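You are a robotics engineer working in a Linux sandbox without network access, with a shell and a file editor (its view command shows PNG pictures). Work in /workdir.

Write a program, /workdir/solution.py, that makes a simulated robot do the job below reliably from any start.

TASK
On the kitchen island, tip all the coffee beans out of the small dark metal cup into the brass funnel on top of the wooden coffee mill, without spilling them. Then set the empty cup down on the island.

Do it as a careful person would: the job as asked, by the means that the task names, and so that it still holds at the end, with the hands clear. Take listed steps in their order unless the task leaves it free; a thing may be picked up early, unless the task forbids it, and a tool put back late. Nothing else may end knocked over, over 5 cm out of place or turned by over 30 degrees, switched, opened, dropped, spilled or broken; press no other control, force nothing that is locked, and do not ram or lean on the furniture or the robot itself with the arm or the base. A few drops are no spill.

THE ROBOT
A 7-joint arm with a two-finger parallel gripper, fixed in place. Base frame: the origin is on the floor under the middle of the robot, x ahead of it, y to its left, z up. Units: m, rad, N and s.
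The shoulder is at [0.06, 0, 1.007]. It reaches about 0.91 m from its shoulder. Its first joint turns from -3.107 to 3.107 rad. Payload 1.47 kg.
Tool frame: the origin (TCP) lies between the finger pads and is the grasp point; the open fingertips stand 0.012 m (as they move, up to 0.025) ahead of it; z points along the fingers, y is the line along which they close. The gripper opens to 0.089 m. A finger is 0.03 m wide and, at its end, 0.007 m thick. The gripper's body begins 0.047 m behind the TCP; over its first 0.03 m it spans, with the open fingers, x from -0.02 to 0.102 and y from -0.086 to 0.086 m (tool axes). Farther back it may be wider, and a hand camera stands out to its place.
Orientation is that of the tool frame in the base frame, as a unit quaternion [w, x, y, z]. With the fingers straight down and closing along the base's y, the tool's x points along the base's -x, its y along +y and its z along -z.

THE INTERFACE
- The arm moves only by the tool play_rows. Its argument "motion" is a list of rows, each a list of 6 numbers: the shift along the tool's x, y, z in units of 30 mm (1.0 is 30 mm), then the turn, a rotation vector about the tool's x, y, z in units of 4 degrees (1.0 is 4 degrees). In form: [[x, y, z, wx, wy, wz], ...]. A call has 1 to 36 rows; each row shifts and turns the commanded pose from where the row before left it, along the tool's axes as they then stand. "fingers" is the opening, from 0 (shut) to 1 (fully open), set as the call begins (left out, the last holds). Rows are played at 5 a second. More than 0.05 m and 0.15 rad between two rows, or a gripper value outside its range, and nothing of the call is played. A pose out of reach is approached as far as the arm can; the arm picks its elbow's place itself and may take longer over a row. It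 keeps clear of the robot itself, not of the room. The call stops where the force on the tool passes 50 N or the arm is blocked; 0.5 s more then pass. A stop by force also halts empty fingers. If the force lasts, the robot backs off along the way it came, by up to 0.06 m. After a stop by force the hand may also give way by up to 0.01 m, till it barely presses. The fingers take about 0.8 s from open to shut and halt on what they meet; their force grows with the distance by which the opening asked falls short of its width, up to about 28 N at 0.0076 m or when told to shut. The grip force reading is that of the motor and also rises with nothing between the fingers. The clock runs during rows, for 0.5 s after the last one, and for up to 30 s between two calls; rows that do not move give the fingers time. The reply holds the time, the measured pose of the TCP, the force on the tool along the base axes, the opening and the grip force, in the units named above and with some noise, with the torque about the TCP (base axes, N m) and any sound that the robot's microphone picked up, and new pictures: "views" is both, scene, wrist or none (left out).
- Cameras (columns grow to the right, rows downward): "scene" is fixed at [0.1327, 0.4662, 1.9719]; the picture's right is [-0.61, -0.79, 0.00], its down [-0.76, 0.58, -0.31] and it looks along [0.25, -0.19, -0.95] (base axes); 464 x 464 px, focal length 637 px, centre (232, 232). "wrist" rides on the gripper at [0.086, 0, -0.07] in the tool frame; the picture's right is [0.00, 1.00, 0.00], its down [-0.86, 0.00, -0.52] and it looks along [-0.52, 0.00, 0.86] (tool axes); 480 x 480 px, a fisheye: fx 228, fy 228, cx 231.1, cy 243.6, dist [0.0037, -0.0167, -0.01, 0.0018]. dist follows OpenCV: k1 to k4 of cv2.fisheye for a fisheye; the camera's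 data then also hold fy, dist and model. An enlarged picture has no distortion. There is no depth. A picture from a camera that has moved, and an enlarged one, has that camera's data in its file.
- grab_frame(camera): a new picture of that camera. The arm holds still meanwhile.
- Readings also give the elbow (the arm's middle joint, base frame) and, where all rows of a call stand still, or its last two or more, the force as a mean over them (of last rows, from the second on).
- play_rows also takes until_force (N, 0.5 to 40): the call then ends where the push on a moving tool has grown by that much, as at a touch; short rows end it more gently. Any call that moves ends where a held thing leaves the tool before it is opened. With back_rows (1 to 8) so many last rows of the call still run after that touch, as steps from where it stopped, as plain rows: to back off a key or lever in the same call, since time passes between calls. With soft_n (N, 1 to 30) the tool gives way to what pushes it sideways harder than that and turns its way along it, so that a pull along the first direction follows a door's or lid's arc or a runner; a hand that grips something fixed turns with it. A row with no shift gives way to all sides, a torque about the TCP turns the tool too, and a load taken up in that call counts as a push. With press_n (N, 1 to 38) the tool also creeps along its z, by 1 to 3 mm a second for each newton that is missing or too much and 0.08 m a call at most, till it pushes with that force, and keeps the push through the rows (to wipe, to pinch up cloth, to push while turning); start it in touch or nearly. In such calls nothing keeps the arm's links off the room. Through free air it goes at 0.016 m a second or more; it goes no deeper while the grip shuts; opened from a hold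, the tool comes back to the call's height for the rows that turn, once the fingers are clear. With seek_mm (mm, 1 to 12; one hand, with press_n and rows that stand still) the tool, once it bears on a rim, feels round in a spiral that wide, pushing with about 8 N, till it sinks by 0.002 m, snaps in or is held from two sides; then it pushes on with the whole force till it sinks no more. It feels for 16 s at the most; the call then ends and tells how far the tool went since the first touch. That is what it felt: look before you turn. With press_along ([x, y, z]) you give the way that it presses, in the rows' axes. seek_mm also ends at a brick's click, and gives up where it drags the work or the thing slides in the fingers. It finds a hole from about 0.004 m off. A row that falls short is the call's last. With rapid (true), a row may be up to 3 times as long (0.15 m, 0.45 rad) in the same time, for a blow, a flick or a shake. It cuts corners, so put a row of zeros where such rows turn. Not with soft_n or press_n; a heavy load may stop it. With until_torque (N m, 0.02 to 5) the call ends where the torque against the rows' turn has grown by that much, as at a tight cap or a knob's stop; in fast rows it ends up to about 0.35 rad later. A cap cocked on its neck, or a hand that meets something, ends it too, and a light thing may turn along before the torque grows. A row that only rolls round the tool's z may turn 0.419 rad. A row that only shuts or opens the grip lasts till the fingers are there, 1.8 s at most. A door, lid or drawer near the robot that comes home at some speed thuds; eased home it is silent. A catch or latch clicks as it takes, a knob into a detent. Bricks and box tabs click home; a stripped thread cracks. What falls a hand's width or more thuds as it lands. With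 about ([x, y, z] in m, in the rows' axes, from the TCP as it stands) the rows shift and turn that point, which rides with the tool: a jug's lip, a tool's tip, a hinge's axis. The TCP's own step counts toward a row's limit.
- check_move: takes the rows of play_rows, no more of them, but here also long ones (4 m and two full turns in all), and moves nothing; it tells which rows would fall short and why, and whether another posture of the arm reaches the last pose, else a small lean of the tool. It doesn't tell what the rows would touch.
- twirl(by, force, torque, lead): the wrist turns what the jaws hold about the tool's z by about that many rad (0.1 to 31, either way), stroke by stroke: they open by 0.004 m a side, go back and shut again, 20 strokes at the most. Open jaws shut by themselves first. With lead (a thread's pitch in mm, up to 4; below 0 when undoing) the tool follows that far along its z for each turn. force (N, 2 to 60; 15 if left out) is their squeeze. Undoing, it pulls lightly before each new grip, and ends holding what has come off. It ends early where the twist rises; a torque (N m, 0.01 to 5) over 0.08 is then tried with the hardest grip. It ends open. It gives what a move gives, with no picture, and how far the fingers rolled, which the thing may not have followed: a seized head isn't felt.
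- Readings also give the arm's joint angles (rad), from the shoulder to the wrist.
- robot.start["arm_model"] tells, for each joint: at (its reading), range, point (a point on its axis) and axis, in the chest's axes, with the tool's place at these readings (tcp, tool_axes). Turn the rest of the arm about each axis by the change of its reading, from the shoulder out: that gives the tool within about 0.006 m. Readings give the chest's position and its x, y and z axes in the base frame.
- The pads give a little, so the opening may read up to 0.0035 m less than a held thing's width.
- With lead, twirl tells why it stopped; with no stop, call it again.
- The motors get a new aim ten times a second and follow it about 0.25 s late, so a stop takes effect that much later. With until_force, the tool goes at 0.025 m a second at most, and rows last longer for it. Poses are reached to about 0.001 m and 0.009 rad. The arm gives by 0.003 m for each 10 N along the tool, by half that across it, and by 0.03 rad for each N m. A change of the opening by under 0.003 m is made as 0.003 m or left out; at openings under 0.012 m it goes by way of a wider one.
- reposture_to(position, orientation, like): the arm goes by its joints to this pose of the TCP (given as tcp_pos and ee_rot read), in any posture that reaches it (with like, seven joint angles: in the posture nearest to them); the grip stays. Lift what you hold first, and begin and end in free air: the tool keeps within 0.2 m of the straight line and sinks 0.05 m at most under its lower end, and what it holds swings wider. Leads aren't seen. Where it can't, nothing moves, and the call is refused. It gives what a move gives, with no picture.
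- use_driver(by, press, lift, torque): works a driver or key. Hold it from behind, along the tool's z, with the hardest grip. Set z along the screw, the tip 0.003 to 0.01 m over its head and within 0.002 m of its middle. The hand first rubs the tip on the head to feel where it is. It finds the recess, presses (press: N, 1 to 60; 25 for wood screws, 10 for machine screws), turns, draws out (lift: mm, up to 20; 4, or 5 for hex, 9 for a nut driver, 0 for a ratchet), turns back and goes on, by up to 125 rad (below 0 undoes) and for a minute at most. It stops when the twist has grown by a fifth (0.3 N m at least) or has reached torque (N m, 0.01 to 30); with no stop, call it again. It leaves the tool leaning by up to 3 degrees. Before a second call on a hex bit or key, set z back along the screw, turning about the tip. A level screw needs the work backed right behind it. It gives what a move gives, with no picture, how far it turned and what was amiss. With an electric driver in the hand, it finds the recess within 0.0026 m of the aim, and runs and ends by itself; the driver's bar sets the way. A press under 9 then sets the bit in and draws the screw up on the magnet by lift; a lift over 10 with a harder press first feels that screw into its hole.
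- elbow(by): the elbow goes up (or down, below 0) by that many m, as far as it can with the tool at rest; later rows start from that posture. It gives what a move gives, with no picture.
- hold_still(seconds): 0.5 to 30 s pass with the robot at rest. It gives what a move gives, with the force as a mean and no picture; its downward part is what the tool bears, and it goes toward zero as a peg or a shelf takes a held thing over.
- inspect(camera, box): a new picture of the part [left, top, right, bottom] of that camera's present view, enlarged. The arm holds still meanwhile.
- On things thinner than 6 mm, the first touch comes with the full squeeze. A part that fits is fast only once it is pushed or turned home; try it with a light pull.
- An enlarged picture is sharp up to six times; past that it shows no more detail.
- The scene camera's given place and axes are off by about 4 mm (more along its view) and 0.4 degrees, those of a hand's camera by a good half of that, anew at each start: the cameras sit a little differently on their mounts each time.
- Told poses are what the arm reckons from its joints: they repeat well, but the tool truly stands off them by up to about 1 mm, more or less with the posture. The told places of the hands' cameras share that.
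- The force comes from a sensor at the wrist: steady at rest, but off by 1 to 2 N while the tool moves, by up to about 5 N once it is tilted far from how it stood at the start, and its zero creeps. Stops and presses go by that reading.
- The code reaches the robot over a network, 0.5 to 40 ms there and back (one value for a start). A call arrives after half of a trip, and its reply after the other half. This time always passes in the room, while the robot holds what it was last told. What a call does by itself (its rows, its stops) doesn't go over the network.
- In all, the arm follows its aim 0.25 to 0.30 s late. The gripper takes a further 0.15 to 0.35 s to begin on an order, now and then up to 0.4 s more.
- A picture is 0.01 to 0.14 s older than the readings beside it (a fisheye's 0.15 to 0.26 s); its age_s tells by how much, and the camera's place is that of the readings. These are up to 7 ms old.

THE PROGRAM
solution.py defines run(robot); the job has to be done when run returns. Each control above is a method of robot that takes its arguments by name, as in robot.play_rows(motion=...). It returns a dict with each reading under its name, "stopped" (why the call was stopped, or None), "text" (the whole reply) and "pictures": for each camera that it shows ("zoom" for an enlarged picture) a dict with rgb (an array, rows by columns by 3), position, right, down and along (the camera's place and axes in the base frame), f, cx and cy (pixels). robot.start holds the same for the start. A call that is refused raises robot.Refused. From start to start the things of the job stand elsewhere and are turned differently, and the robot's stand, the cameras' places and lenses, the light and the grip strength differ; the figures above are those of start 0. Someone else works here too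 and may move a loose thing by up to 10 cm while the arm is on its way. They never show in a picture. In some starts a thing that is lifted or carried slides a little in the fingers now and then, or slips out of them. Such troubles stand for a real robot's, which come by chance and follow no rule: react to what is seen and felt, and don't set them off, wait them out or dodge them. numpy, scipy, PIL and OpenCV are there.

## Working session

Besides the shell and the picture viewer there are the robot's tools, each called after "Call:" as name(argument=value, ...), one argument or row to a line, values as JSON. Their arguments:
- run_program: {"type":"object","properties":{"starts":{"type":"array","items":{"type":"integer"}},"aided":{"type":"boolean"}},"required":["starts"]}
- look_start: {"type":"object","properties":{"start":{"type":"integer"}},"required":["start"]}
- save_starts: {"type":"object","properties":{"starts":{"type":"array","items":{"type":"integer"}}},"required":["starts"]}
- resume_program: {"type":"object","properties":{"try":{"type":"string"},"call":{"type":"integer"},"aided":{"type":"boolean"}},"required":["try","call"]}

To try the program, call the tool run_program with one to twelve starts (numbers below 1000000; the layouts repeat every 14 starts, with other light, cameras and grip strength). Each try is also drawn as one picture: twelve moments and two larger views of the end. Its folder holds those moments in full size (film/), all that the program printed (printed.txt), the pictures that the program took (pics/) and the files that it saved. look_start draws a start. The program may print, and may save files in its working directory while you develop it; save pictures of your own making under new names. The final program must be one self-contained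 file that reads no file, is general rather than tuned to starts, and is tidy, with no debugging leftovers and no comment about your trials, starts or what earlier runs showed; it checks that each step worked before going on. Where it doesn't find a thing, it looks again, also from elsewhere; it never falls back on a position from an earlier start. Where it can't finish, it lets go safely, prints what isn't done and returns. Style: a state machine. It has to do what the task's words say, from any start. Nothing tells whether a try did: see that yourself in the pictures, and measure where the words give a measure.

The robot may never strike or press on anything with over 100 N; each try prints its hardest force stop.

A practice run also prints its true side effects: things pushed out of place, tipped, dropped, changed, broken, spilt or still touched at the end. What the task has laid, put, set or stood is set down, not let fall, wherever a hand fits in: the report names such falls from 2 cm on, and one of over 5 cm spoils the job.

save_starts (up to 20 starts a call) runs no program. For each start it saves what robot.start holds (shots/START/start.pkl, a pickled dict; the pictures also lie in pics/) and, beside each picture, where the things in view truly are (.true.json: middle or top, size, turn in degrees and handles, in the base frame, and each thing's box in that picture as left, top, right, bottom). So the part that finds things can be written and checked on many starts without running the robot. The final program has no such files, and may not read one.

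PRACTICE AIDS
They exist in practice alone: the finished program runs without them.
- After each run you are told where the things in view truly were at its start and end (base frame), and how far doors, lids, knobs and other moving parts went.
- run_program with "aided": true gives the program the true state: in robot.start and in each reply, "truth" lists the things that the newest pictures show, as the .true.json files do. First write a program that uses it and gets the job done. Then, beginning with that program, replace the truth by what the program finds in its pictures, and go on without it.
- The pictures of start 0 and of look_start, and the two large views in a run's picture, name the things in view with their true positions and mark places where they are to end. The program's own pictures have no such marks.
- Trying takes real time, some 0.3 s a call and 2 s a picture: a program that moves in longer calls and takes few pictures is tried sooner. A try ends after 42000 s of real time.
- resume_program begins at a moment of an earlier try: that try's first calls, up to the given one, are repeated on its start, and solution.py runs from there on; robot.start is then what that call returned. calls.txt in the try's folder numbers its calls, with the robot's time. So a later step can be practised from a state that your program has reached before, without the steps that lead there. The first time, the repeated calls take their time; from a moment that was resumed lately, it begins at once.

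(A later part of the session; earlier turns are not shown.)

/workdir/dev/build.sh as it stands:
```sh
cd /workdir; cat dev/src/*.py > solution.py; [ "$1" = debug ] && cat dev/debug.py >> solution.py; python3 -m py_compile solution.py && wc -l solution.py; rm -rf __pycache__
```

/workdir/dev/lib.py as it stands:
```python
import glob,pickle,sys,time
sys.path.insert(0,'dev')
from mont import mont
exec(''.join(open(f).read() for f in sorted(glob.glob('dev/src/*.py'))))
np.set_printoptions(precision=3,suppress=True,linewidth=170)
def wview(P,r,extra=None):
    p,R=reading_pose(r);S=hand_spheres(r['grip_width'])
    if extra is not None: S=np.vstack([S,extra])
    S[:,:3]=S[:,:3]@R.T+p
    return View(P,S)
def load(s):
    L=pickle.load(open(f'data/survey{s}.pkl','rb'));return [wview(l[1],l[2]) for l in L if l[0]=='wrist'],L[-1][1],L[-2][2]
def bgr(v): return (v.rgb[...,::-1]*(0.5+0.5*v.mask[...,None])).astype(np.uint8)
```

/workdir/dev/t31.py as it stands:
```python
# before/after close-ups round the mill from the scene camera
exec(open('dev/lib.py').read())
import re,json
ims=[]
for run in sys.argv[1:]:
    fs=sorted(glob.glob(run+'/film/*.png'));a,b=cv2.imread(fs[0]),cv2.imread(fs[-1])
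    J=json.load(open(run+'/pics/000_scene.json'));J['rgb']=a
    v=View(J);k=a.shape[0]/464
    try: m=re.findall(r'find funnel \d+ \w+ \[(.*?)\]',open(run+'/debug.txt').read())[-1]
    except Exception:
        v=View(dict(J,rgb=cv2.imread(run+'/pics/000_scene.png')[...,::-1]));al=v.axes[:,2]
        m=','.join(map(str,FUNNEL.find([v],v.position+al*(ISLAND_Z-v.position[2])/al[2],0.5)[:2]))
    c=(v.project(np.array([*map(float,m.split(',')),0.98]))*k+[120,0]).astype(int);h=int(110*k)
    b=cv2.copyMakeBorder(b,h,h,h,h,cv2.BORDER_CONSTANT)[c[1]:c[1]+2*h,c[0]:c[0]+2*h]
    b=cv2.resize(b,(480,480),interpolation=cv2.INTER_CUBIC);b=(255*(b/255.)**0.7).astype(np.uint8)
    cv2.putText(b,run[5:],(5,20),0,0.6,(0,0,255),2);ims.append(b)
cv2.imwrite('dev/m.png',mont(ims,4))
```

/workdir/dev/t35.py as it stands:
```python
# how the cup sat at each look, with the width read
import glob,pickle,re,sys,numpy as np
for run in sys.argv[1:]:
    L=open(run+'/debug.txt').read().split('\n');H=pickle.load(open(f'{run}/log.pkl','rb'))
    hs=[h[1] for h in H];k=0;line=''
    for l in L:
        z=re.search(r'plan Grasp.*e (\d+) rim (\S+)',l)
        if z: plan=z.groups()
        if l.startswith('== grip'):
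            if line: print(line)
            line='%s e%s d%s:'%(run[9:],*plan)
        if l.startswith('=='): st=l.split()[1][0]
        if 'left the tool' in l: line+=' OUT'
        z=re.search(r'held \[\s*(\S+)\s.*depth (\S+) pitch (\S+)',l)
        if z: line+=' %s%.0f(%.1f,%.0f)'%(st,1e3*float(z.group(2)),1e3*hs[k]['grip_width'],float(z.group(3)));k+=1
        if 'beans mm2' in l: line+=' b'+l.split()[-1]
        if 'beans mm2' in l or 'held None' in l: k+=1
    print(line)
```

Call:
run_program(
  starts=[84,86,87,88,90,94,95,96,97,99,102,113],
)

```text
start 84: the program ran to its end; ended at 311 s after 133 calls; force stops 0; side effects: none; picture: runs/029_start84/film.png
truly, at the start (base frame, m): bean cup middle [0.314, 0.579, 0.93], turned -83.0 degrees; coffee mill middle [0.442, 0.328, 0.998], turned 177.0 degrees; mill crank middle [0.348, 0.333, 1.053], turned to -0.0 degrees (shut 0.0, open 360.0); sponge middle [0.25, 0.35, 0.916]; mill drawer middle [0.443, 0.349, 0.931], slid to 0.0 (shut 0.0, open 0.075)
truly, at the end (base frame, m): bean cup middle [0.268, 0.46, 0.93], turned -169.0 degrees; coffee mill middle [0.442, 0.328, 0.998], turned 177.0 degrees; mill crank middle [0.348, 0.333, 1.053], turned to -0.0 degrees (shut 0.0, open 360.0); soda maker head middle [0.422, 0.667, 1.328], slid to 0.0005 (shut 0.0, open 0.131); sponge middle [0.25, 0.35, 0.916]; mill drawer middle [0.443, 0.349, 0.931], slid to 0.0 (shut 0.0, open 0.075); gas cylinder middle [0.43, 0.588, 1.047], turned -90.0 degrees; strawberry middle [0.109, 0.38, 0.919], turned 110.0 degrees; strawberry middle [0.065, 0.35, 0.919], turned 100.0 degrees; berry punnet middle [0.085, 0.38, 0.91], turned -90.0 degrees
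truly, parts that move: mill crank turns from 0 (shut) to 360 (open) degrees: -0 at the start, -0 to -0 on the way, -0 at the end; mill drawer slides from 0 (shut) to 75 (open) mm: 0 at the start, 0 to 0 on the way, 0 at the end; soda maker head slides from 0 (shut) to 131 (open) mm: 0.5 at the start, 0.5 to 0.5 on the way, 0.5 at the end; kitchen scale tare button slides from 0 (shut) to 2 (open) mm: -0 at the start, -0 to -0 on the way, -0 at the end

start 86: the program ran to its end; ended at 180 s after 75 calls; force stops 0; side effects: none; picture: runs/029_start86/film.png
truly, at the start (base frame, m): bean cup middle [0.552, 0.206, 0.93], turned -55.0 degrees; coffee mill middle [0.573, 0.041, 0.998], turned 53.0 degrees; mill crank middle [0.63, 0.116, 1.053], turned to -0.0 degrees (shut 0.0, open 360.0)
truly, at the end (base frame, m): bean cup middle [0.554, 0.207, 0.93], turned -57.0 degrees; coffee mill middle [0.573, 0.041, 0.998], turned 53.0 degrees; mill crank middle [0.63, 0.116, 1.053], turned to -0.0 degrees (shut 0.0, open 360.0); sponge middle [0.46, 0.177, 0.916]; mill drawer middle [0.59, 0.028, 0.931], slid to 0.0 (shut 0.0, open 0.075); soda maker head middle [0.805, 0.279, 1.328], slid to 0.0005 (shut 0.0, open 0.131); strawberry middle [0.381, 0.298, 0.919], turned 65.0 degrees; gas cylinder middle [0.755, 0.218, 1.047], turned -135.0 degrees
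truly, parts that move: mill crank turns from 0 (shut) to 360 (open) degrees: -0 at the start, -0 to -0 on the way, -0 at the end; soda maker head slides from 0 (shut) to 131 (open) mm: 0.5 at the start, 0.5 to 0.5 on the way, 0.5 at the end; mill drawer slides from 0 (shut) to 75 (open) mm: 0 at the start, 0 to 0 on the way, 0 at the end; kitchen scale tare button slides from 0 (shut) to 2 (open) mm: -0 at the start, -0 to -0 on the way, -0 at the end

start 87: the program ran to its end; ended at 247 s after 107 calls; force stops 0; side effects: none; picture: runs/029_start87/film.png
truly, at the start (base frame, m): bean cup middle [0.217, 0.495, 0.93], turned 99.0 degrees; coffee mill middle [0.335, 0.439, 0.998], turned 1.0 degrees; mill crank middle [0.429, 0.44, 1.053], turned to -0.0 degrees (shut 0.0, open 360.0)
truly, at the end (base frame, m): bean cup middle [0.148, 0.455, 0.93], turned 59.0 degrees; coffee mill middle [0.372, 0.388, 0.998], turned 2.0 degrees; mill crank middle [0.466, 0.391, 1.053], turned to 0.0 degrees (shut 0.0, open 360.0); soda maker head middle [0.372, 0.667, 1.328], slid to 0.0005 (shut 0.0, open 0.131); sponge middle [0.2, 0.35, 0.916]; mill drawer middle [0.372, 0.367, 0.931], slid to 0.0001 (shut 0.0, open 0.075); gas cylinder middle [0.38, 0.588, 1.047], turned -90.0 degrees; strawberry middle [0.059, 0.38, 0.919], turned 110.0 degrees; rice jar middle [0.18, 0.58, 0.955], turned -90.0 degrees; soda maker middle [0.38, 0.67, 1.137], turned -90.0 degrees; strawberry middle [0.015, 0.35, 0.919], turned 100.0 degrees; berry punnet middle [0.035, 0.38, 0.91], turned -90.0 degrees
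truly, parts that move: mill crank turns from 0 (shut) to 360 (open) degrees: -0 at the start, -0 to -0 on the way, 0 at the end; soda maker head slides from 0 (shut) to 131 (open) mm: 0.5 at the start, 0.5 to 0.5 on the way, 0.5 at the end; mill drawer slides from 0 (shut) to 75 (open) mm: 0 at the start, 0 to 0.1 on the way, 0.1 at the end; kitchen scale tare button slides from 0 (shut) to 2 (open) mm: -0 at the start, -0 to -0 on the way, -0 at the end
approach: the mill is no longer where it was

start 88: the program ran to its end; ended at 549 s after 249 calls; force stops 0; side effects: none; picture: runs/029_start88/film.png
truly, at the start (base frame, m): bean cup middle [0.363, 0.649, 0.93], turned -98.0 degrees; coffee mill middle [0.524, 0.452, 0.998], turned -168.0 degrees; mill crank middle [0.432, 0.433, 1.053], turned to -0.0 degrees (shut 0.0, open 360.0)
truly, at the end (base frame, m): bean cup middle [0.345, 0.562, 0.93], turned -156.0 degrees; coffee mill middle [0.444, 0.431, 0.998], turned -169.0 degrees; mill crank middle [0.351, 0.413, 1.053], turned to 0.0 degrees (shut 0.0, open 360.0); sponge middle [0.3, 0.45, 0.916]; mill drawer middle [0.44, 0.451, 0.931], slid to 0.0 (shut 0.0, open 0.075); strawberry middle [0.159, 0.48, 0.919], turned 110.0 degrees; strawberry middle [0.115, 0.45, 0.919], turned 100.0 degrees; berry punnet middle [0.135, 0.48, 0.91], turned -90.0 degrees
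truly, parts that move: mill crank turns from 0 (shut) to 360 (open) degrees: -0 at the start, -0 to -0 on the way, 0 at the end; mill drawer slides from 0 (shut) to 75 (open) mm: 0 at the start, 0 to 0 on the way, 0 at the end; soda maker head slides from 0 (shut) to 131 (open) mm: 0.5 at the start, 0.5 to 0.5 on the way, 0.5 at the end; kitchen scale tare button slides from 0 (shut) to 2 (open) mm: -0 at the start, -0 to -0 on the way, -0 at the end
aim: the cup slipped from the fingers, which may have spilt beans
approach: the mill is no longer where it was
lift: the cup slipped from the fingers, which may have spilt beans

start 90: the program ran to its end; ended at 180 s after 75 calls; force stops 0; side effects: none; picture: runs/029_start90/film.png
truly, at the start (base frame, m): bean cup middle [0.2, 0.532, 0.93], turned 96.0 degrees; coffee mill middle [0.403, 0.433, 0.998], turned -25.0 degrees
truly, at the end (base frame, m): bean cup middle [0.275, 0.535, 0.93], turned 84.0 degrees; coffee mill middle [0.403, 0.433, 0.998], turned -25.0 degrees; mill crank middle [0.489, 0.394, 1.053], turned to -0.0 degrees (shut 0.0, open 360.0); sponge middle [0.2, 0.4, 0.916]; soda maker head middle [0.372, 0.717, 1.328], slid to 0.0005 (shut 0.0, open 0.131); mill drawer middle [0.394, 0.414, 0.931], slid to 0.0 (shut 0.0, open 0.075); gas cylinder middle [0.38, 0.638, 1.047], turned -90.0 degrees; strawberry middle [0.059, 0.43, 0.919], turned 110.0 degrees; strawberry middle [0.015, 0.4, 0.919], turned 100.0 degrees; berry punnet middle [0.035, 0.43, 0.91], turned -90.0 degrees
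truly, parts that move: mill crank turns from 0 (shut) to 360 (open) degrees: -0 at the start, -0 to -0 on the way, -0 at the end; mill drawer slides from 0 (shut) to 75 (open) mm: 0 at the start, 0 to 0 on the way, 0 at the end; soda maker head slides from 0 (shut) to 131 (open) mm: 0.5 at the start, 0.5 to 0.5 on the way, 0.5 at the end; kitchen scale tare button slides from 0 (shut) to 2 (open) mm: -0 at the start, -0 to -0 on the way, -0 at the end

start 94: the program ran to its end; ended at 190 s after 79 calls; force stops 0; side effects: none; picture: runs/029_start94/film.png
truly, at the start (base frame, m): bean cup middle [0.181, 0.541, 0.93], turned -180.0 degrees; coffee mill middle [0.371, 0.458, 0.998], turned 79.0 degrees
truly, at the end (base frame, m): bean cup middle [0.181, 0.54, 0.93], turned 178.0 degrees; coffee mill middle [0.371, 0.458, 0.998], turned 79.0 degrees; mill crank middle [0.388, 0.551, 1.053], turned to -0.0 degrees (shut 0.0, open 360.0); sponge middle [0.2, 0.45, 0.916]; strawberry middle [0.059, 0.48, 0.919], turned 110.0 degrees; strawberry middle [0.015, 0.45, 0.919], turned 100.0 degrees; soda maker head middle [0.372, 0.767, 1.328], slid to 0.0005 (shut 0.0, open 0.131)
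truly, parts that move: mill crank turns from 0 (shut) to 360 (open) degrees: -0 at the start, -0 to -0 on the way, -0 at the end; soda maker head slides from 0 (shut) to 131 (open) mm: 0.5 at the start, 0.5 to 0.5 on the way, 0.5 at the end; mill drawer slides from 0 (shut) to 75 (open) mm: 0 at the start, 0 to 0 on the way, 0 at the end; kitchen scale tare button slides from 0 (shut) to 2 (open) mm: -0 at the start, -0 to -0 on the way, -0 at the end

start 95: the program ran to its end; ended at 293 s after 129 calls; force stops 0; side effects: none; picture: runs/029_start95/film.png
truly, at the start (base frame, m): bean cup middle [0.367, 0.67, 0.93], turned -17.0 degrees; coffee mill middle [0.43, 0.477, 0.998], turned -7.0 degrees; strawberry middle [0.115, 0.4, 0.919], turned 100.0 degrees
truly, at the end (base frame, m): bean cup middle [0.249, 0.506, 0.93], turned 18.0 degrees; coffee mill middle [0.43, 0.477, 0.998], turned -7.0 degrees; sponge middle [0.3, 0.4, 0.916]; mill crank middle [0.523, 0.466, 1.053], turned to -0.0 degrees (shut 0.0, open 360.0); strawberry middle [0.159, 0.43, 0.919], turned 110.0 degrees; strawberry middle [0.115, 0.4, 0.919], turned 100.0 degrees; berry punnet middle [0.135, 0.43, 0.91], turned -90.0 degrees; strawberry middle [0.113, 0.46, 0.919], turned 90.0 degrees; mill drawer middle [0.427, 0.456, 0.931], slid to 0.0 (shut 0.0, open 0.075); soda maker head middle [0.472, 0.717, 1.328], slid to 0.0005 (shut 0.0, open 0.131)
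truly, parts that move: mill crank turns from 0 (shut) to 360 (open) degrees: -0 at the start, -0 to -0 on the way, -0 at the end; mill drawer slides from 0 (shut) to 75 (open) mm: 0 at the start, 0 to 0 on the way, 0 at the end; soda maker head slides from 0 (shut) to 131 (open) mm: 0.5 at the start, 0.5 to 0.5 on the way, 0.5 at the end; kitchen scale tare button slides from 0 (shut) to 2 (open) mm: -0 at the start, -0 to -0 on the way, -0 at the end; egg boiler lid turns from 0 (shut) to 100 (open) degrees: -0 at the start, -0 to -0 on the way, -0 at the end

start 96: the program ran to its end; ended at 181 s after 76 calls; force stops 0; side effects: none; picture: runs/029_start96/film.png
truly, at the start (base frame, m): bean cup middle [0.246, 0.494, 0.93], turned -152.0 degrees; coffee mill middle [0.392, 0.448, 0.998], turned -120.0 degrees; mill crank middle [0.345, 0.366, 1.053], turned to -0.0 degrees (shut 0.0, open 360.0)
truly, at the end (base frame, m): bean cup middle [0.17, 0.52, 0.93], turned -112.0 degrees; coffee mill middle [0.392, 0.448, 0.998], turned -120.0 degrees; mill crank middle [0.345, 0.366, 1.053], turned to -0.0 degrees (shut 0.0, open 360.0); sponge middle [0.25, 0.4, 0.916]; mill drawer middle [0.374, 0.458, 0.931], slid to 0.0 (shut 0.0, open 0.075); strawberry middle [0.109, 0.43, 0.919], turned 110.0 degrees; soda maker head middle [0.422, 0.717, 1.328], slid to 0.0005 (shut 0.0, open 0.131); strawberry middle [0.065, 0.4, 0.919], turned 100.0 degrees; berry punnet middle [0.085, 0.43, 0.91], turned -90.0 degrees; strawberry middle [0.063, 0.46, 0.919], turned 90.0 degrees; gas cylinder middle [0.43, 0.638, 1.047], turned -90.0 degrees
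truly, parts that move: mill crank turns from 0 (shut) to 360 (open) degrees: -0 at the start, -0 to -0 on the way, -0 at the end; mill drawer slides from 0 (shut) to 75 (open) mm: 0 at the start, 0 to 0 on the way, 0 at the end; soda maker head slides from 0 (shut) to 131 (open) mm: 0.5 at the start, 0.5 to 0.5 on the way, 0.5 at the end; kitchen scale tare button slides from 0 (shut) to 2 (open) mm: -0 at the start, -0 to -0 on the way, -0 at the end

start 97: the program ran to its end; ended at 185 s after 75 calls; force stops 0; side effects: none; picture: runs/029_start97/film.png
truly, at the start (base frame, m): bean cup middle [0.325, 0.573, 0.93], turned -131.0 degrees; coffee mill middle [0.485, 0.49, 0.998], turned 27.0 degrees
truly, at the end (base frame, m): bean cup middle [0.326, 0.573, 0.93], turned -136.0 degrees; coffee mill middle [0.485, 0.49, 0.998], turned 27.0 degrees; sponge middle [0.3, 0.45, 0.916]; strawberry middle [0.159, 0.48, 0.919], turned 110.0 degrees; strawberry middle [0.115, 0.45, 0.919], turned 100.0 degrees; mill crank middle [0.569, 0.533, 1.053], turned to -0.0 degrees (shut 0.0, open 360.0); berry punnet middle [0.135, 0.48, 0.91], turned -90.0 degrees
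truly, parts that move: mill crank turns from 0 (shut) to 360 (open) degrees: -0 at the start, -0 to -0 on the way, -0 at the end; mill drawer slides from 0 (shut) to 75 (open) mm: 0 at the start, 0 to 0 on the way, 0 at the end; soda maker head slides from 0 (shut) to 131 (open) mm: 0.5 at the start, 0.5 to 0.5 on the way, 0.5 at the end; kitchen scale tare button slides from 0 (shut) to 2 (open) mm: -0 at the start, -0 to -0 on the way, -0 at the end

start 99: the program ran to its end; ended at 185 s after 77 calls; force stops 0; side effects: none; picture: runs/029_start99/film.png
truly, at the start (base frame, m): bean cup middle [0.712, 0.199, 0.93], turned -139.0 degrees; coffee mill middle [0.706, -0.069, 0.998], turned 158.0 degrees; mill crank middle [0.619, -0.033, 1.053], turned to -0.0 degrees (shut 0.0, open 360.0)
truly, at the end (base frame, m): bean cup middle [0.663, 0.132, 0.93], turned 119.0 degrees; coffee mill middle [0.706, -0.069, 0.998], turned 158.0 degrees; mill crank middle [0.619, -0.033, 1.053], turned to -0.0 degrees (shut 0.0, open 360.0); sponge middle [0.53, 0.106, 0.916]; strawberry middle [0.452, 0.227, 0.919], turned 65.0 degrees; strawberry middle [0.4, 0.237, 0.919], turned 55.0 degrees; berry punnet middle [0.435, 0.244, 0.91], turned -135.0 degrees
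truly, parts that move: mill crank turns from 0 (shut) to 360 (open) degrees: -0 at the start, -0 to -0 on the way, -0 at the end; mill drawer slides from 0 (shut) to 75 (open) mm: 0 at the start, 0 to 0 on the way, 0 at the end; soda maker head slides from 0 (shut) to 131 (open) mm: 0.5 at the start, 0.5 to 0.5 on the way, 0.5 at the end; kitchen scale tare button slides from 0 (shut) to 2 (open) mm: -0 at the start, -0 to -0 on the way, -0 at the end

start 102: the program ran to its end; ended at 303 s after 130 calls; force stops 0; side effects: none; picture: runs/029_start102/film.png
truly, at the start (base frame, m): bean cup middle [0.363, 0.649, 0.93], turned -98.0 degrees; coffee mill middle [0.524, 0.452, 0.998], turned -168.0 degrees; mill crank middle [0.432, 0.433, 1.053], turned to -0.0 degrees (shut 0.0, open 360.0)
truly, at the end (base frame, m): bean cup middle [0.377, 0.56, 0.93], turned -170.0 degrees; coffee mill middle [0.524, 0.452, 0.998], turned -168.0 degrees; mill crank middle [0.432, 0.433, 1.053], turned to -0.0 degrees (shut 0.0, open 360.0); sponge middle [0.3, 0.45, 0.916]; strawberry middle [0.159, 0.48, 0.919], turned 110.0 degrees; strawberry middle [0.115, 0.45, 0.919], turned 100.0 degrees
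truly, parts that move: mill crank turns from 0 (shut) to 360 (open) degrees: -0 at the start, -0 to -0 on the way, -0 at the end; mill drawer slides from 0 (shut) to 75 (open) mm: 0 at the start, 0 to 0 on the way, 0 at the end; soda maker head slides from 0 (shut) to 131 (open) mm: 0.5 at the start, 0.5 to 0.5 on the way, 0.5 at the end; kitchen scale tare button slides from 0 (shut) to 2 (open) mm: -0 at the start, -0 to -0 on the way, -0 at the end

start 113: the program ran to its end; ended at 310 s after 130 calls; force stops 0; side effects: none; picture: runs/029_start113/film.png
truly, at the start (base frame, m): bean cup middle [0.712, 0.199, 0.93], turned -139.0 degrees; coffee mill middle [0.706, -0.069, 0.998], turned 158.0 degrees; mill crank middle [0.619, -0.033, 1.053], turned to -0.0 degrees (shut 0.0, open 360.0)
truly, at the end (base frame, m): bean cup middle [0.66, 0.133, 0.93], turned 170.0 degrees; coffee mill middle [0.706, -0.069, 0.998], turned 158.0 degrees; mill crank middle [0.619, -0.033, 1.053], turned to -0.0 degrees (shut 0.0, open 360.0); sponge middle [0.53, 0.106, 0.916]; strawberry middle [0.452, 0.227, 0.919], turned 65.0 degrees; strawberry middle [0.4, 0.237, 0.919], turned 55.0 degrees
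truly, parts that move: mill crank turns from 0 (shut) to 360 (open) degrees: -0 at the start, -0 to -0 on the way, -0 at the end; mill drawer slides from 0 (shut) to 75 (open) mm: 0 at the start, 0 to 0 on the way, 0 at the end; soda maker head slides from 0 (shut) to 131 (open) mm: 0.5 at the start, 0.5 to 0.5 on the way, 0.5 at the end; kitchen scale tare button slides from 0 (shut) to 2 (open) mm: -0 at the start, -0 to -0 on the way, -0 at the end
```

```bash
cd /workdir && python3 dev/t35.py runs/029_start*; grep -v "find \(cup\|jar\)\|scene" runs/029_start88/debug.txt | cut -c1-175 | sed -n 1,48p; grep -n "" runs/029_start88/calls.txt | sed -n 40,62p | cut -d: -f2 | tr '\n' ';'
```

```text
start102 e70 d0.027: g29(68.0,67) l29(53.7,69) s29(53.7,69)
start102 e49 d0.027: g28(85.6,49) l28(53.2,49) p29(53.2,49) p28(53.2,49) c29(53.2,49) b0 s29(53.2,49)
start113 e70 d0.027: g29(67.9,68) l29(54.0,70) s29(54.0,70)
start113 e49 d0.027: g28(85.7,50) l28(53.5,49) p29(53.5,49) p28(53.5,49) c29(53.5,48) b0 s29(53.5,47)
start84 e70 d0.027: g32(86.0,72) l30(54.0,70) s30(54.0,70)
start84 e49 d0.027: g29(86.5,48) l29(54.5,49) p29(54.0,49) p28(54.0,49) c30(53.5,48) b0 s29(53.5,49)
start86 e49 d0.027: g28(86.0,49) l16(54.0,49) p16(54.0,45) p16(54.0,48) c20(53.6,57) b0 s19(53.6,51)
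start87 e49 d0.027: g28(86.1,50) l28(53.7,49) p29(53.7,50) p29(53.7,49) c33(52.9,53) b0 s44(51.3,56)
start88 e42 d0.020: g21(68.0,42) l21(54.4,42) OUT
start88 e77 d0.027: g29(86.1,78) l30(52.8,79) s30(52.8,77)
start88 e42 d0.027: g28(86.1,43) OUT
start88 e42 d0.027: g28(86.4,42) l28(53.6,42) p28(53.6,42) p29(53.6,42) c38(52.0,47) b0 s38(52.0,47)
start90 e49 d0.027: g28(86.0,49) l28(53.5,49) p27(53.5,49) p28(53.5,49) c38(52.1,50) b0 s38(52.1,50)
start94 e49 d0.027: g28(86.1,48) l28(53.6,49) p29(53.6,50) p28(53.6,49) c30(53.6,52) b0 s29(53.6,48)
start95 e70 d-0.002: g-2(85.9,70) l-3(54.2,69) s-3(54.2,69)
start95 e49 d0.027: g28(85.6,49) l30(52.7,49) p30(52.7,49) p30(52.7,50) c30(52.7,50) b0 s33(52.4,47)
start96 e49 d0.027: g28(67.9,49) l28(53.9,49) p28(53.9,49) p28(53.9,49) c28(53.9,48) b0 s28(53.9,48)
start97 e49 d0.027: g28(86.0,49) l28(55.1,49) p28(55.1,49) p28(55.1,49) c29(55.1,49) b0 s29(55.1,50)
start99 e42 d0.027: g27(68.0,42) l36(52.0,42) p36(52.0,42) p36(52.0,42) c42(51.7,45) b0 s42(51.7,47)
== prepare t 0.0 q [ 1.098 -0.112  0.12   0.941  0.019  2.313 -1.911]
== survey t 10.3 q [ 1.162 -0.742  0.019  2.063  0.031  1.037 -0.017]
   camera error [-1.947 -4.406 -2.909]
   find funnel 10 fish [0.525, 0.455] score 0.70
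== approach t 55.9 q [ 1.278 -0.564  0.07   2.04   0.077  0.881 -0.059]
   plan Grasp rank 0 cost 15.53 foot [0.363 0.655 0.9  ] e 42 rim 0.020 az +20 (0.068, array([-0., -0., -0.])) gap 0.004 strain 0.22
== grip t 82.5 q [ 1.073  0.51   0.077  1.71   1.101  0.262 -1.351]
   held [0.9 0.  0.9] depth 0.0209 pitch 42.5
== lift t 86.3 q [ 1.075  0.51   0.077  1.71   1.1    0.26  -1.351]
   held [0.4 0.  1.2] depth 0.0212 pitch 42.3
== aim t 93.5 q [ 1.175  0.325 -0.133  1.401  0.569  0.7   -0.726]
   follow dq 0.61 pred [ 1.514  0.227 -0.597  1.484 -0.692  1.226  1.388] got [ 1.464  0.075 -0.463  1.724 -0.529  0.648  0.778] stopped in row 20: the held thing left the too
== recover t 98.9 q [ 1.464  0.075 -0.463  1.724 -0.529  0.648  0.778]
== survey t 101.0 q [ 1.464  0.075 -0.463  1.724 -0.531  0.648  0.778]
   find funnel 10 fish [0.5253, 0.454] score 0.70
== approach t 150.9 q [ 1.878 -0.607 -0.321  2.032 -0.361  0.92   0.258]
   plan Grasp rank 0 cost 6.83 foot [0.438 0.557 0.9  ] e 42 rim 0.027 az -80 (0.086, array([-0.056, -0.083, -0.   ])) gap 0.017 strain 0.58
   find funnel 1 fish [0.5268, 0.4525] score 0.73
   find funnel 1 fish None score 0.16
== recover t 175.6 q [ 1.321  0.579 -0.096  1.148 -0.784  1.527  1.742]
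== survey t 179.1 q [ 1.372  0.367 -0.087  1.216 -0.801  1.672  1.677]
   find funnel 10 fish [0.4462, 0.4327] score 0.79
== approach t 227.7 q [ 1.916 -0.632 -0.393  2.025 -0.463  0.953  0.33 ]
   plan Grasp rank 0 cost 15.71 foot [0.436 0.558 0.9  ] e 77 rim 0.027 az +0 (0.086, array([-0.034, -0.05 , -0.   ])) gap 0.004 strain 0.35
== grip t 251.7 q [ 1.56   0.7   -0.819  1.435  0.59   1.019 -0.323]
   held [-0.   0.   2.4] depth 0.0294 pitch 77.5
== lift t 256.0 q [ 1.56   0.7   -0.819  1.436  0.592  1.018 -0.323]
   held [-0.4  0.   2.8] depth 0.0298 pitch 78.9
== aim t 263.3 q [ 1.569  0.468 -0.927  1.08   0.421  1.527 -0.204]
== set_down t 263.3 q [ 1.569  0.468 -0.927  1.08   0.421  1.527 -0.204]
   plan Grasp rank 0 cost 5.02 foot [0.329 0.562 0.9  ] e 79 rim 0.030 az -10 (0.086, array([-0., -0., -0.])) gap 0.022 strain 0.32
   find funnel 1 fish [0.4467, 0.429] score 0.82
   held [-0.   0.   3.2] depth 0.0301 pitch 77.3
   follow dq 0.04 pred [ 1.829  0.564 -0.836  1.712  0.499  0.856 -0.125] got [ 1.848  0.541 -0.873  1.689  0.489  0.901 -0.126] stopped in row 4: the force on the tool change
   find rim 1 fish [0.3278, 0.5615] score 0.95
== survey t 290.9 q [ 1.639  0.538 -0.867  0.965  0.408  1.566 -0.007]
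   find funnel 10 fish [0.4449, 0.4323] score 0.80
== approach t 340.8 q [ 2.229 -0.714 -0.527  2.007 -0.67   1.047  0.463]
   plan Grasp rank 0 cost 5.56 foot [0.329 0.567 0.9  ] e 42 rim 0.027 az -30 (0.086, array([-0., -0., -0.])) gap 0.019 strain 0.61
   find funnel 1 fish [0.4449, 0.4278] score 0.75
== grip t 371.4 q [ 2.     0.384 -0.916  2.084 -0.986  0.185  1.553]
   held [-0.   0.   1.2] depth 0.0281 pitch 42.8
== lift t 375.7 q [ 2.     0.384 -0.915  2.084 -0.988  0.185  1.552]
   follow dq 0.31 pred [ 2.025  0.032 -0.795  1.771 -0.671  0.742  0.998] got [ 1.981  0.152 -0.826  2.018 -0.86   0.429  1.288] stopped in row 13: the held thing left the too
== recover t 380.2 q [ 1.981  0.152 -0.826  2.018 -0.86   0.429  1.288]
== survey t 385.1 q [ 1.96   0.026 -0.728  1.775 -0.677  0.738  1.   ]
   find funnel 10 fish [0.445, 0.4326] score 0.78
== approach t 431.1 q [ 2.332 -0.723 -0.538  2.002 -0.693  1.059  0.478]
40 85.3 s play_rows;41 86.3 s hold_still;42 87.1 s play_rows;43 87.8 s play_rows;44 92.8 s play_rows;45 93.5 s play_rows;46 94.3 s check_move;47 98.9 s play_rows;48 101.0 s play_rows;49 101.1 s check_move;50 104.9 s play_rows;51 106.4 s play_rows;52 107.2 s play_rows;53 108.3 s play_rows;54 109.0 s play_rows;55 110.2 s play_rows;56 110.9 s play_rows;57 112.1 s play_rows;58 112.8 s play_rows;59 114.1 s play_rows;60 114.8 s play_rows;61 116.0 s play_rows;62 116.7 s play_rows;
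```

View /workdir/runs/029_start88/film.png

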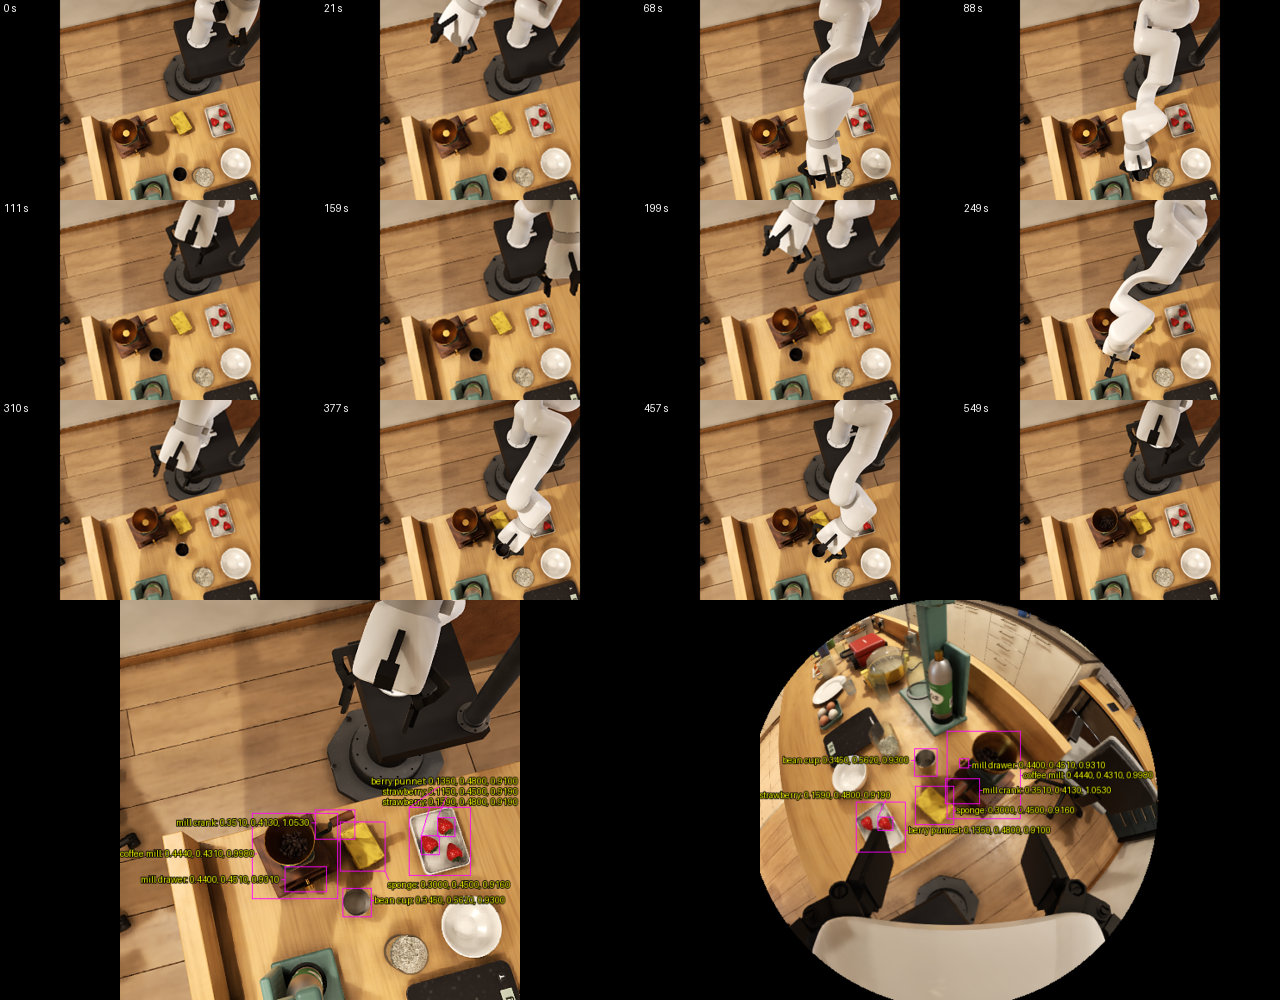

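```bash
cd /workdir && python3 dev/t31.py runs/029_start* && python3 -c "
import cv2;im=cv2.imread('dev/m.png');cv2.imwrite('dev/m.png',cv2.resize(im,None,fx=0.66,fy=0.66,interpolation=cv2.INTER_AREA))"; sh dev/build.sh; awk 'length>100' solution.py; python3 -m pyflakes solution.py 2>&1 | head; grep -n -i -E "open\(|pickle|truth|debug|dbg|start [0-9]|trial|earlier|sleep" solution.py; grep -n "print(" solution.py; python3 - <<'E'
import ast,re
s=open('/workdir/solution.py').read();t=ast.parse(s)
names={n.name for n in ast.walk(t) if isinstance(n,(ast.FunctionDef,ast.ClassDef))}|{n.id for n in ast.walk(t) if isinstance(n,ast.Name) and n.id.isupper()}
print('used once:',[n for n in names if len(re.findall(r'\b'+n+r'\b',s))<2])
E
sed -n 18,36p solution.py; md5sum solution.py
```

```text
1281 solution.py
python3.13: No module named pyflakes
1006:                print(f"{state.__name__}: {trouble}")
1010:            print("Not done: the cup was not seen to be emptied into the funnel.")
1012:            print("Not done: the cup was not seen standing on the island at the end.")
1044:            print("survey: the mill or the cup was not found")
1159:                print(f"give_up: {trouble}")
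used once: []

UP = np.array([0.0, 0.0, 1.0])
DEG = np.pi / 180

# Sizes of things. Heights count from the island's top.
ISLAND_Z = 0.90
CUP_RADIUS, CUP_MOUTH, CUP_FOOT_RADIUS, CUP_HEIGHT = 0.028, 0.0272, 0.024, 0.060
FUNNEL_RADIUS, FUNNEL_HEIGHT = 0.0455, 0.196
JAR_RADIUS, JAR_HEIGHT, JAR_FILL = 0.036, 0.110, 0.027
CRANK_REACH, CRANK_HEIGHT = (0.090, 0.126), 0.168
FULL_OPENING = 0.089
FINGERTIP = np.array([0.015, 0.0535, 0.010])          # its outer corner when open, tool frame

# How the job is done.
GRIP_COSTS = {0.033: 0, 0.04: 4, 0.051: 8, 0.062: 9}  # by height: safest well under the rim
CUP_GRIP_WIDTH = 0.055
CARRY_HEIGHT = FUNNEL_HEIGHT + 0.035                  # of the cup's foot
POUR_TILT = 125 * DEG
SURVEY_SPREAD = 24 * DEG
48965966beb77c2d64c87bc81d91d943  solution.py
```

View /workdir/dev/m.png

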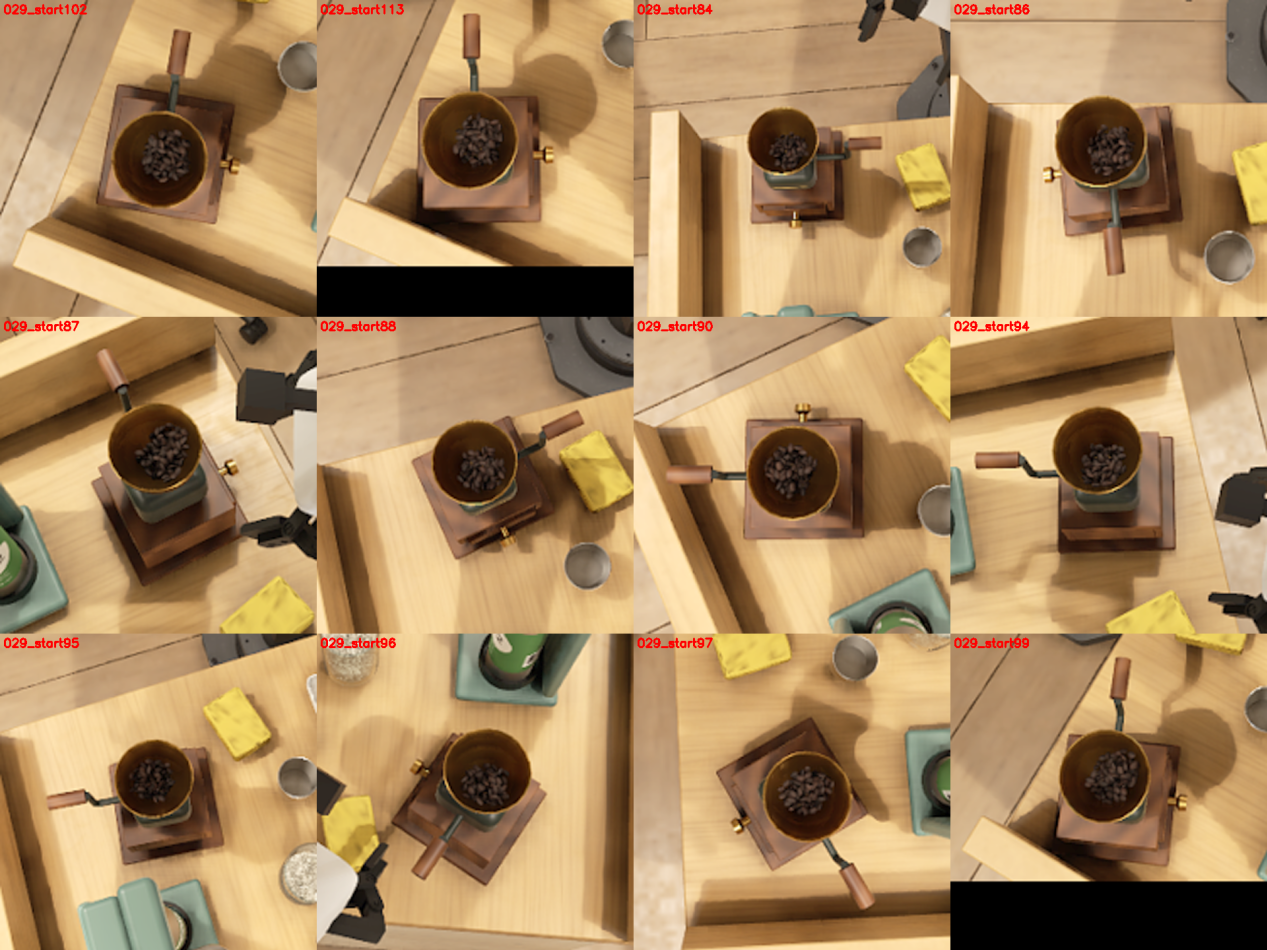

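Call:
run_program(
  starts=[140,141,142,143,144,145,146],
)

```text
start 140: the program ran to its end; ended at 301 s after 132 calls; force stops 0; side effects: none; picture: runs/030_start140/film.png
truly, at the start (base frame, m): bean cup middle [0.314, 0.579, 0.93], turned -83.0 degrees; coffee mill middle [0.442, 0.328, 0.998], turned 177.0 degrees; mill crank middle [0.348, 0.333, 1.053], turned to -0.0 degrees (shut 0.0, open 360.0)
truly, at the end (base frame, m): bean cup middle [0.269, 0.461, 0.93], turned -155.0 degrees; coffee mill middle [0.442, 0.328, 0.998], turned 177.0 degrees; mill crank middle [0.348, 0.333, 1.053], turned to -0.0 degrees (shut 0.0, open 360.0); sponge middle [0.25, 0.35, 0.916]; soda maker head middle [0.422, 0.667, 1.328], slid to 0.0005 (shut 0.0, open 0.131); mill drawer middle [0.443, 0.349, 0.931], slid to 0.0 (shut 0.0, open 0.075); gas cylinder middle [0.43, 0.588, 1.047], turned -90.0 degrees; strawberry middle [0.109, 0.38, 0.919], turned 110.0 degrees; berry punnet middle [0.085, 0.38, 0.91], turned -90.0 degrees
truly, parts that move: mill crank turns from 0 (shut) to 360 (open) degrees: -0 at the start, -0 to -0 on the way, -0 at the end; soda maker head slides from 0 (shut) to 131 (open) mm: 0.5 at the start, 0.5 to 0.5 on the way, 0.5 at the end; mill drawer slides from 0 (shut) to 75 (open) mm: 0 at the start, 0 to 0 on the way, 0 at the end; kitchen scale tare button slides from 0 (shut) to 2 (open) mm: -0 at the start, -0 to -0 on the way, -0 at the end

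start 141: the program ran to its end; ended at 182 s after 77 calls; force stops 0; side effects: none; picture: runs/030_start141/film.png
truly, at the start (base frame, m): bean cup middle [0.712, 0.199, 0.93], turned -139.0 degrees; coffee mill middle [0.706, -0.069, 0.998], turned 158.0 degrees
truly, at the end (base frame, m): bean cup middle [0.66, 0.131, 0.93], turned 147.0 degrees; coffee mill middle [0.706, -0.069, 0.998], turned 158.0 degrees; mill crank middle [0.619, -0.033, 1.053], turned to -0.0 degrees (shut 0.0, open 360.0); sponge middle [0.53, 0.106, 0.916]; strawberry middle [0.452, 0.227, 0.919], turned 65.0 degrees; strawberry middle [0.4, 0.237, 0.919], turned 55.0 degrees; berry punnet middle [0.435, 0.244, 0.91], turned -135.0 degrees
truly, parts that move: mill crank turns from 0 (shut) to 360 (open) degrees: -0 at the start, -0 to -0 on the way, -0 at the end; mill drawer slides from 0 (shut) to 75 (open) mm: 0 at the start, 0 to 0 on the way, 0 at the end; soda maker head slides from 0 (shut) to 131 (open) mm: 0.5 at the start, 0.5 to 0.5 on the way, 0.5 at the end; kitchen scale tare button slides from 0 (shut) to 2 (open) mm: -0 at the start, -0 to -0 on the way, -0 at the end

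start 142: the program ran to its end; ended at 186 s after 77 calls; force stops 0; side effects: none; picture: runs/030_start142/film.png
truly, at the start (base frame, m): bean cup middle [0.552, 0.206, 0.93], turned -55.0 degrees; coffee mill middle [0.573, 0.041, 0.998], turned 53.0 degrees; mill crank middle [0.63, 0.116, 1.053], turned to -0.0 degrees (shut 0.0, open 360.0)
truly, at the end (base frame, m): bean cup middle [0.512, 0.275, 0.93], turned -14.0 degrees; coffee mill middle [0.573, 0.041, 0.998], turned 53.0 degrees; mill crank middle [0.63, 0.116, 1.053], turned to -0.0 degrees (shut 0.0, open 360.0); sponge middle [0.46, 0.177, 0.916]; mill drawer middle [0.59, 0.028, 0.931], slid to 0.0 (shut 0.0, open 0.075); soda maker head middle [0.805, 0.279, 1.328], slid to 0.0005 (shut 0.0, open 0.131); strawberry middle [0.381, 0.298, 0.919], turned 65.0 degrees; gas cylinder middle [0.755, 0.218, 1.047], turned -135.0 degrees
truly, parts that move: mill crank turns from 0 (shut) to 360 (open) degrees: -0 at the start, -0 to -0 on the way, -0 at the end; soda maker head slides from 0 (shut) to 131 (open) mm: 0.5 at the start, 0.5 to 0.5 on the way, 0.5 at the end; mill drawer slides from 0 (shut) to 75 (open) mm: 0 at the start, 0 to 0 on the way, 0 at the end; kitchen scale tare button slides from 0 (shut) to 2 (open) mm: -0 at the start, -0 to -0 on the way, -0 at the end

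start 143: the program ran to its end; ended at 172 s after 75 calls; force stops 0; side effects: none; picture: runs/030_start143/film.png
truly, at the start (base frame, m): bean cup middle [0.217, 0.495, 0.93], turned 99.0 degrees; coffee mill middle [0.335, 0.439, 0.998], turned 0.0 degrees
truly, at the end (base frame, m): bean cup middle [0.147, 0.457, 0.93], turned 111.0 degrees; coffee mill middle [0.335, 0.439, 0.998], turned 0.0 degrees; mill crank middle [0.429, 0.44, 1.053], turned to -0.0 degrees (shut 0.0, open 360.0); soda maker head middle [0.372, 0.667, 1.328], slid to 0.0005 (shut 0.0, open 0.131); sponge middle [0.2, 0.35, 0.916]; mill drawer middle [0.335, 0.418, 0.931], slid to 0.0 (shut 0.0, open 0.075); gas cylinder middle [0.38, 0.588, 1.047], turned -90.0 degrees; strawberry middle [0.059, 0.38, 0.919], turned 110.0 degrees; rice jar middle [0.18, 0.58, 0.955], turned -90.0 degrees; strawberry middle [0.015, 0.35, 0.919], turned 100.0 degrees; berry punnet middle [0.035, 0.38, 0.91], turned -90.0 degrees; soda maker middle [0.38, 0.67, 1.137], turned -90.0 degrees; strawberry middle [0.013, 0.41, 0.919], turned 90.0 degrees
truly, parts that move: mill crank turns from 0 (shut) to 360 (open) degrees: -0 at the start, -0 to -0 on the way, -0 at the end; soda maker head slides from 0 (shut) to 131 (open) mm: 0.5 at the start, 0.5 to 0.5 on the way, 0.5 at the end; mill drawer slides from 0 (shut) to 75 (open) mm: 0 at the start, 0 to 0 on the way, 0 at the end; kitchen scale tare button slides from 0 (shut) to 2 (open) mm: -0 at the start, -0 to -0 on the way, -0 at the end

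start 144: the program ran to its end; ended at 186 s after 77 calls; force stops 0; side effects: none; picture: runs/030_start144/film.png
truly, at the start (base frame, m): bean cup middle [0.363, 0.649, 0.93], turned -98.0 degrees; coffee mill middle [0.524, 0.452, 0.998], turned -168.0 degrees
truly, at the end (base frame, m): bean cup middle [0.354, 0.557, 0.93], turned -125.0 degrees; coffee mill middle [0.524, 0.452, 0.998], turned -168.0 degrees; mill crank middle [0.432, 0.433, 1.053], turned to -0.0 degrees (shut 0.0, open 360.0); sponge middle [0.3, 0.45, 0.916]; strawberry middle [0.159, 0.48, 0.919], turned 110.0 degrees; strawberry middle [0.115, 0.45, 0.919], turned 100.0 degrees
truly, parts that move: mill crank turns from 0 (shut) to 360 (open) degrees: -0 at the start, -0 to -0 on the way, -0 at the end; mill drawer slides from 0 (shut) to 75 (open) mm: 0 at the start, 0 to 0 on the way, 0 at the end; soda maker head slides from 0 (shut) to 131 (open) mm: 0.5 at the start, 0.5 to 0.5 on the way, 0.5 at the end; kitchen scale tare button slides from 0 (shut) to 2 (open) mm: -0 at the start, -0 to -0 on the way, -0 at the end

start 145: the program ran to its end; ended at 180 s after 75 calls; force stops 0; side effects: none; picture: runs/030_start145/film.png
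truly, at the start (base frame, m): bean cup middle [0.396, 0.527, 0.93], turned 113.0 degrees; coffee mill middle [0.508, 0.382, 0.998], turned 109.0 degrees
truly, at the end (base frame, m): bean cup middle [0.395, 0.527, 0.93], turned 111.0 degrees; coffee mill middle [0.508, 0.382, 0.998], turned 109.0 degrees; mill crank middle [0.477, 0.471, 1.053], turned to -0.0 degrees (shut 0.0, open 360.0); sponge middle [0.3, 0.4, 0.916]; strawberry middle [0.159, 0.43, 0.919], turned 110.0 degrees; mill drawer middle [0.528, 0.389, 0.931], slid to 0.0 (shut 0.0, open 0.075); strawberry middle [0.115, 0.4, 0.919], turned 100.0 degrees
truly, parts that move: mill crank turns from 0 (shut) to 360 (open) degrees: -0 at the start, -0 to -0 on the way, -0 at the end; soda maker head slides from 0 (shut) to 131 (open) mm: 0.5 at the start, 0.5 to 0.5 on the way, 0.5 at the end; mill drawer slides from 0 (shut) to 75 (open) mm: 0 at the start, 0 to 0 on the way, 0 at the end; kitchen scale tare button slides from 0 (shut) to 2 (open) mm: -0 at the start, -0 to -0 on the way, -0 at the end

start 146: the program ran to its end; ended at 178 s after 75 calls; force stops 0; side effects: none; picture: runs/030_start146/film.png
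truly, at the start (base frame, m): bean cup middle [0.2, 0.532, 0.93], turned 96.0 degrees; coffee mill middle [0.403, 0.433, 0.998], turned -25.0 degrees
truly, at the end (base frame, m): bean cup middle [0.273, 0.533, 0.93], turned 80.0 degrees; coffee mill middle [0.403, 0.433, 0.998], turned -25.0 degrees; mill crank middle [0.488, 0.394, 1.053], turned to -0.0 degrees (shut 0.0, open 360.0); sponge middle [0.2, 0.4, 0.916]; soda maker head middle [0.372, 0.717, 1.328], slid to 0.0005 (shut 0.0, open 0.131); mill drawer middle [0.394, 0.414, 0.931], slid to 0.0 (shut 0.0, open 0.075); gas cylinder middle [0.38, 0.638, 1.047], turned -90.0 degrees; strawberry middle [0.059, 0.43, 0.919], turned 110.0 degrees; strawberry middle [0.015, 0.4, 0.919], turned 100.0 degrees
truly, parts that move: mill crank turns from 0 (shut) to 360 (open) degrees: -0 at the start, -0 to -0 on the way, -0 at the end; soda maker head slides from 0 (shut) to 131 (open) mm: 0.5 at the start, 0.5 to 0.5 on the way, 0.5 at the end; mill drawer slides from 0 (shut) to 75 (open) mm: 0 at the start, 0 to 0 on the way, 0 at the end; kitchen scale tare button slides from 0 (shut) to 2 (open) mm: -0 at the start, -0 to -0 on the way, -0 at the end
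```

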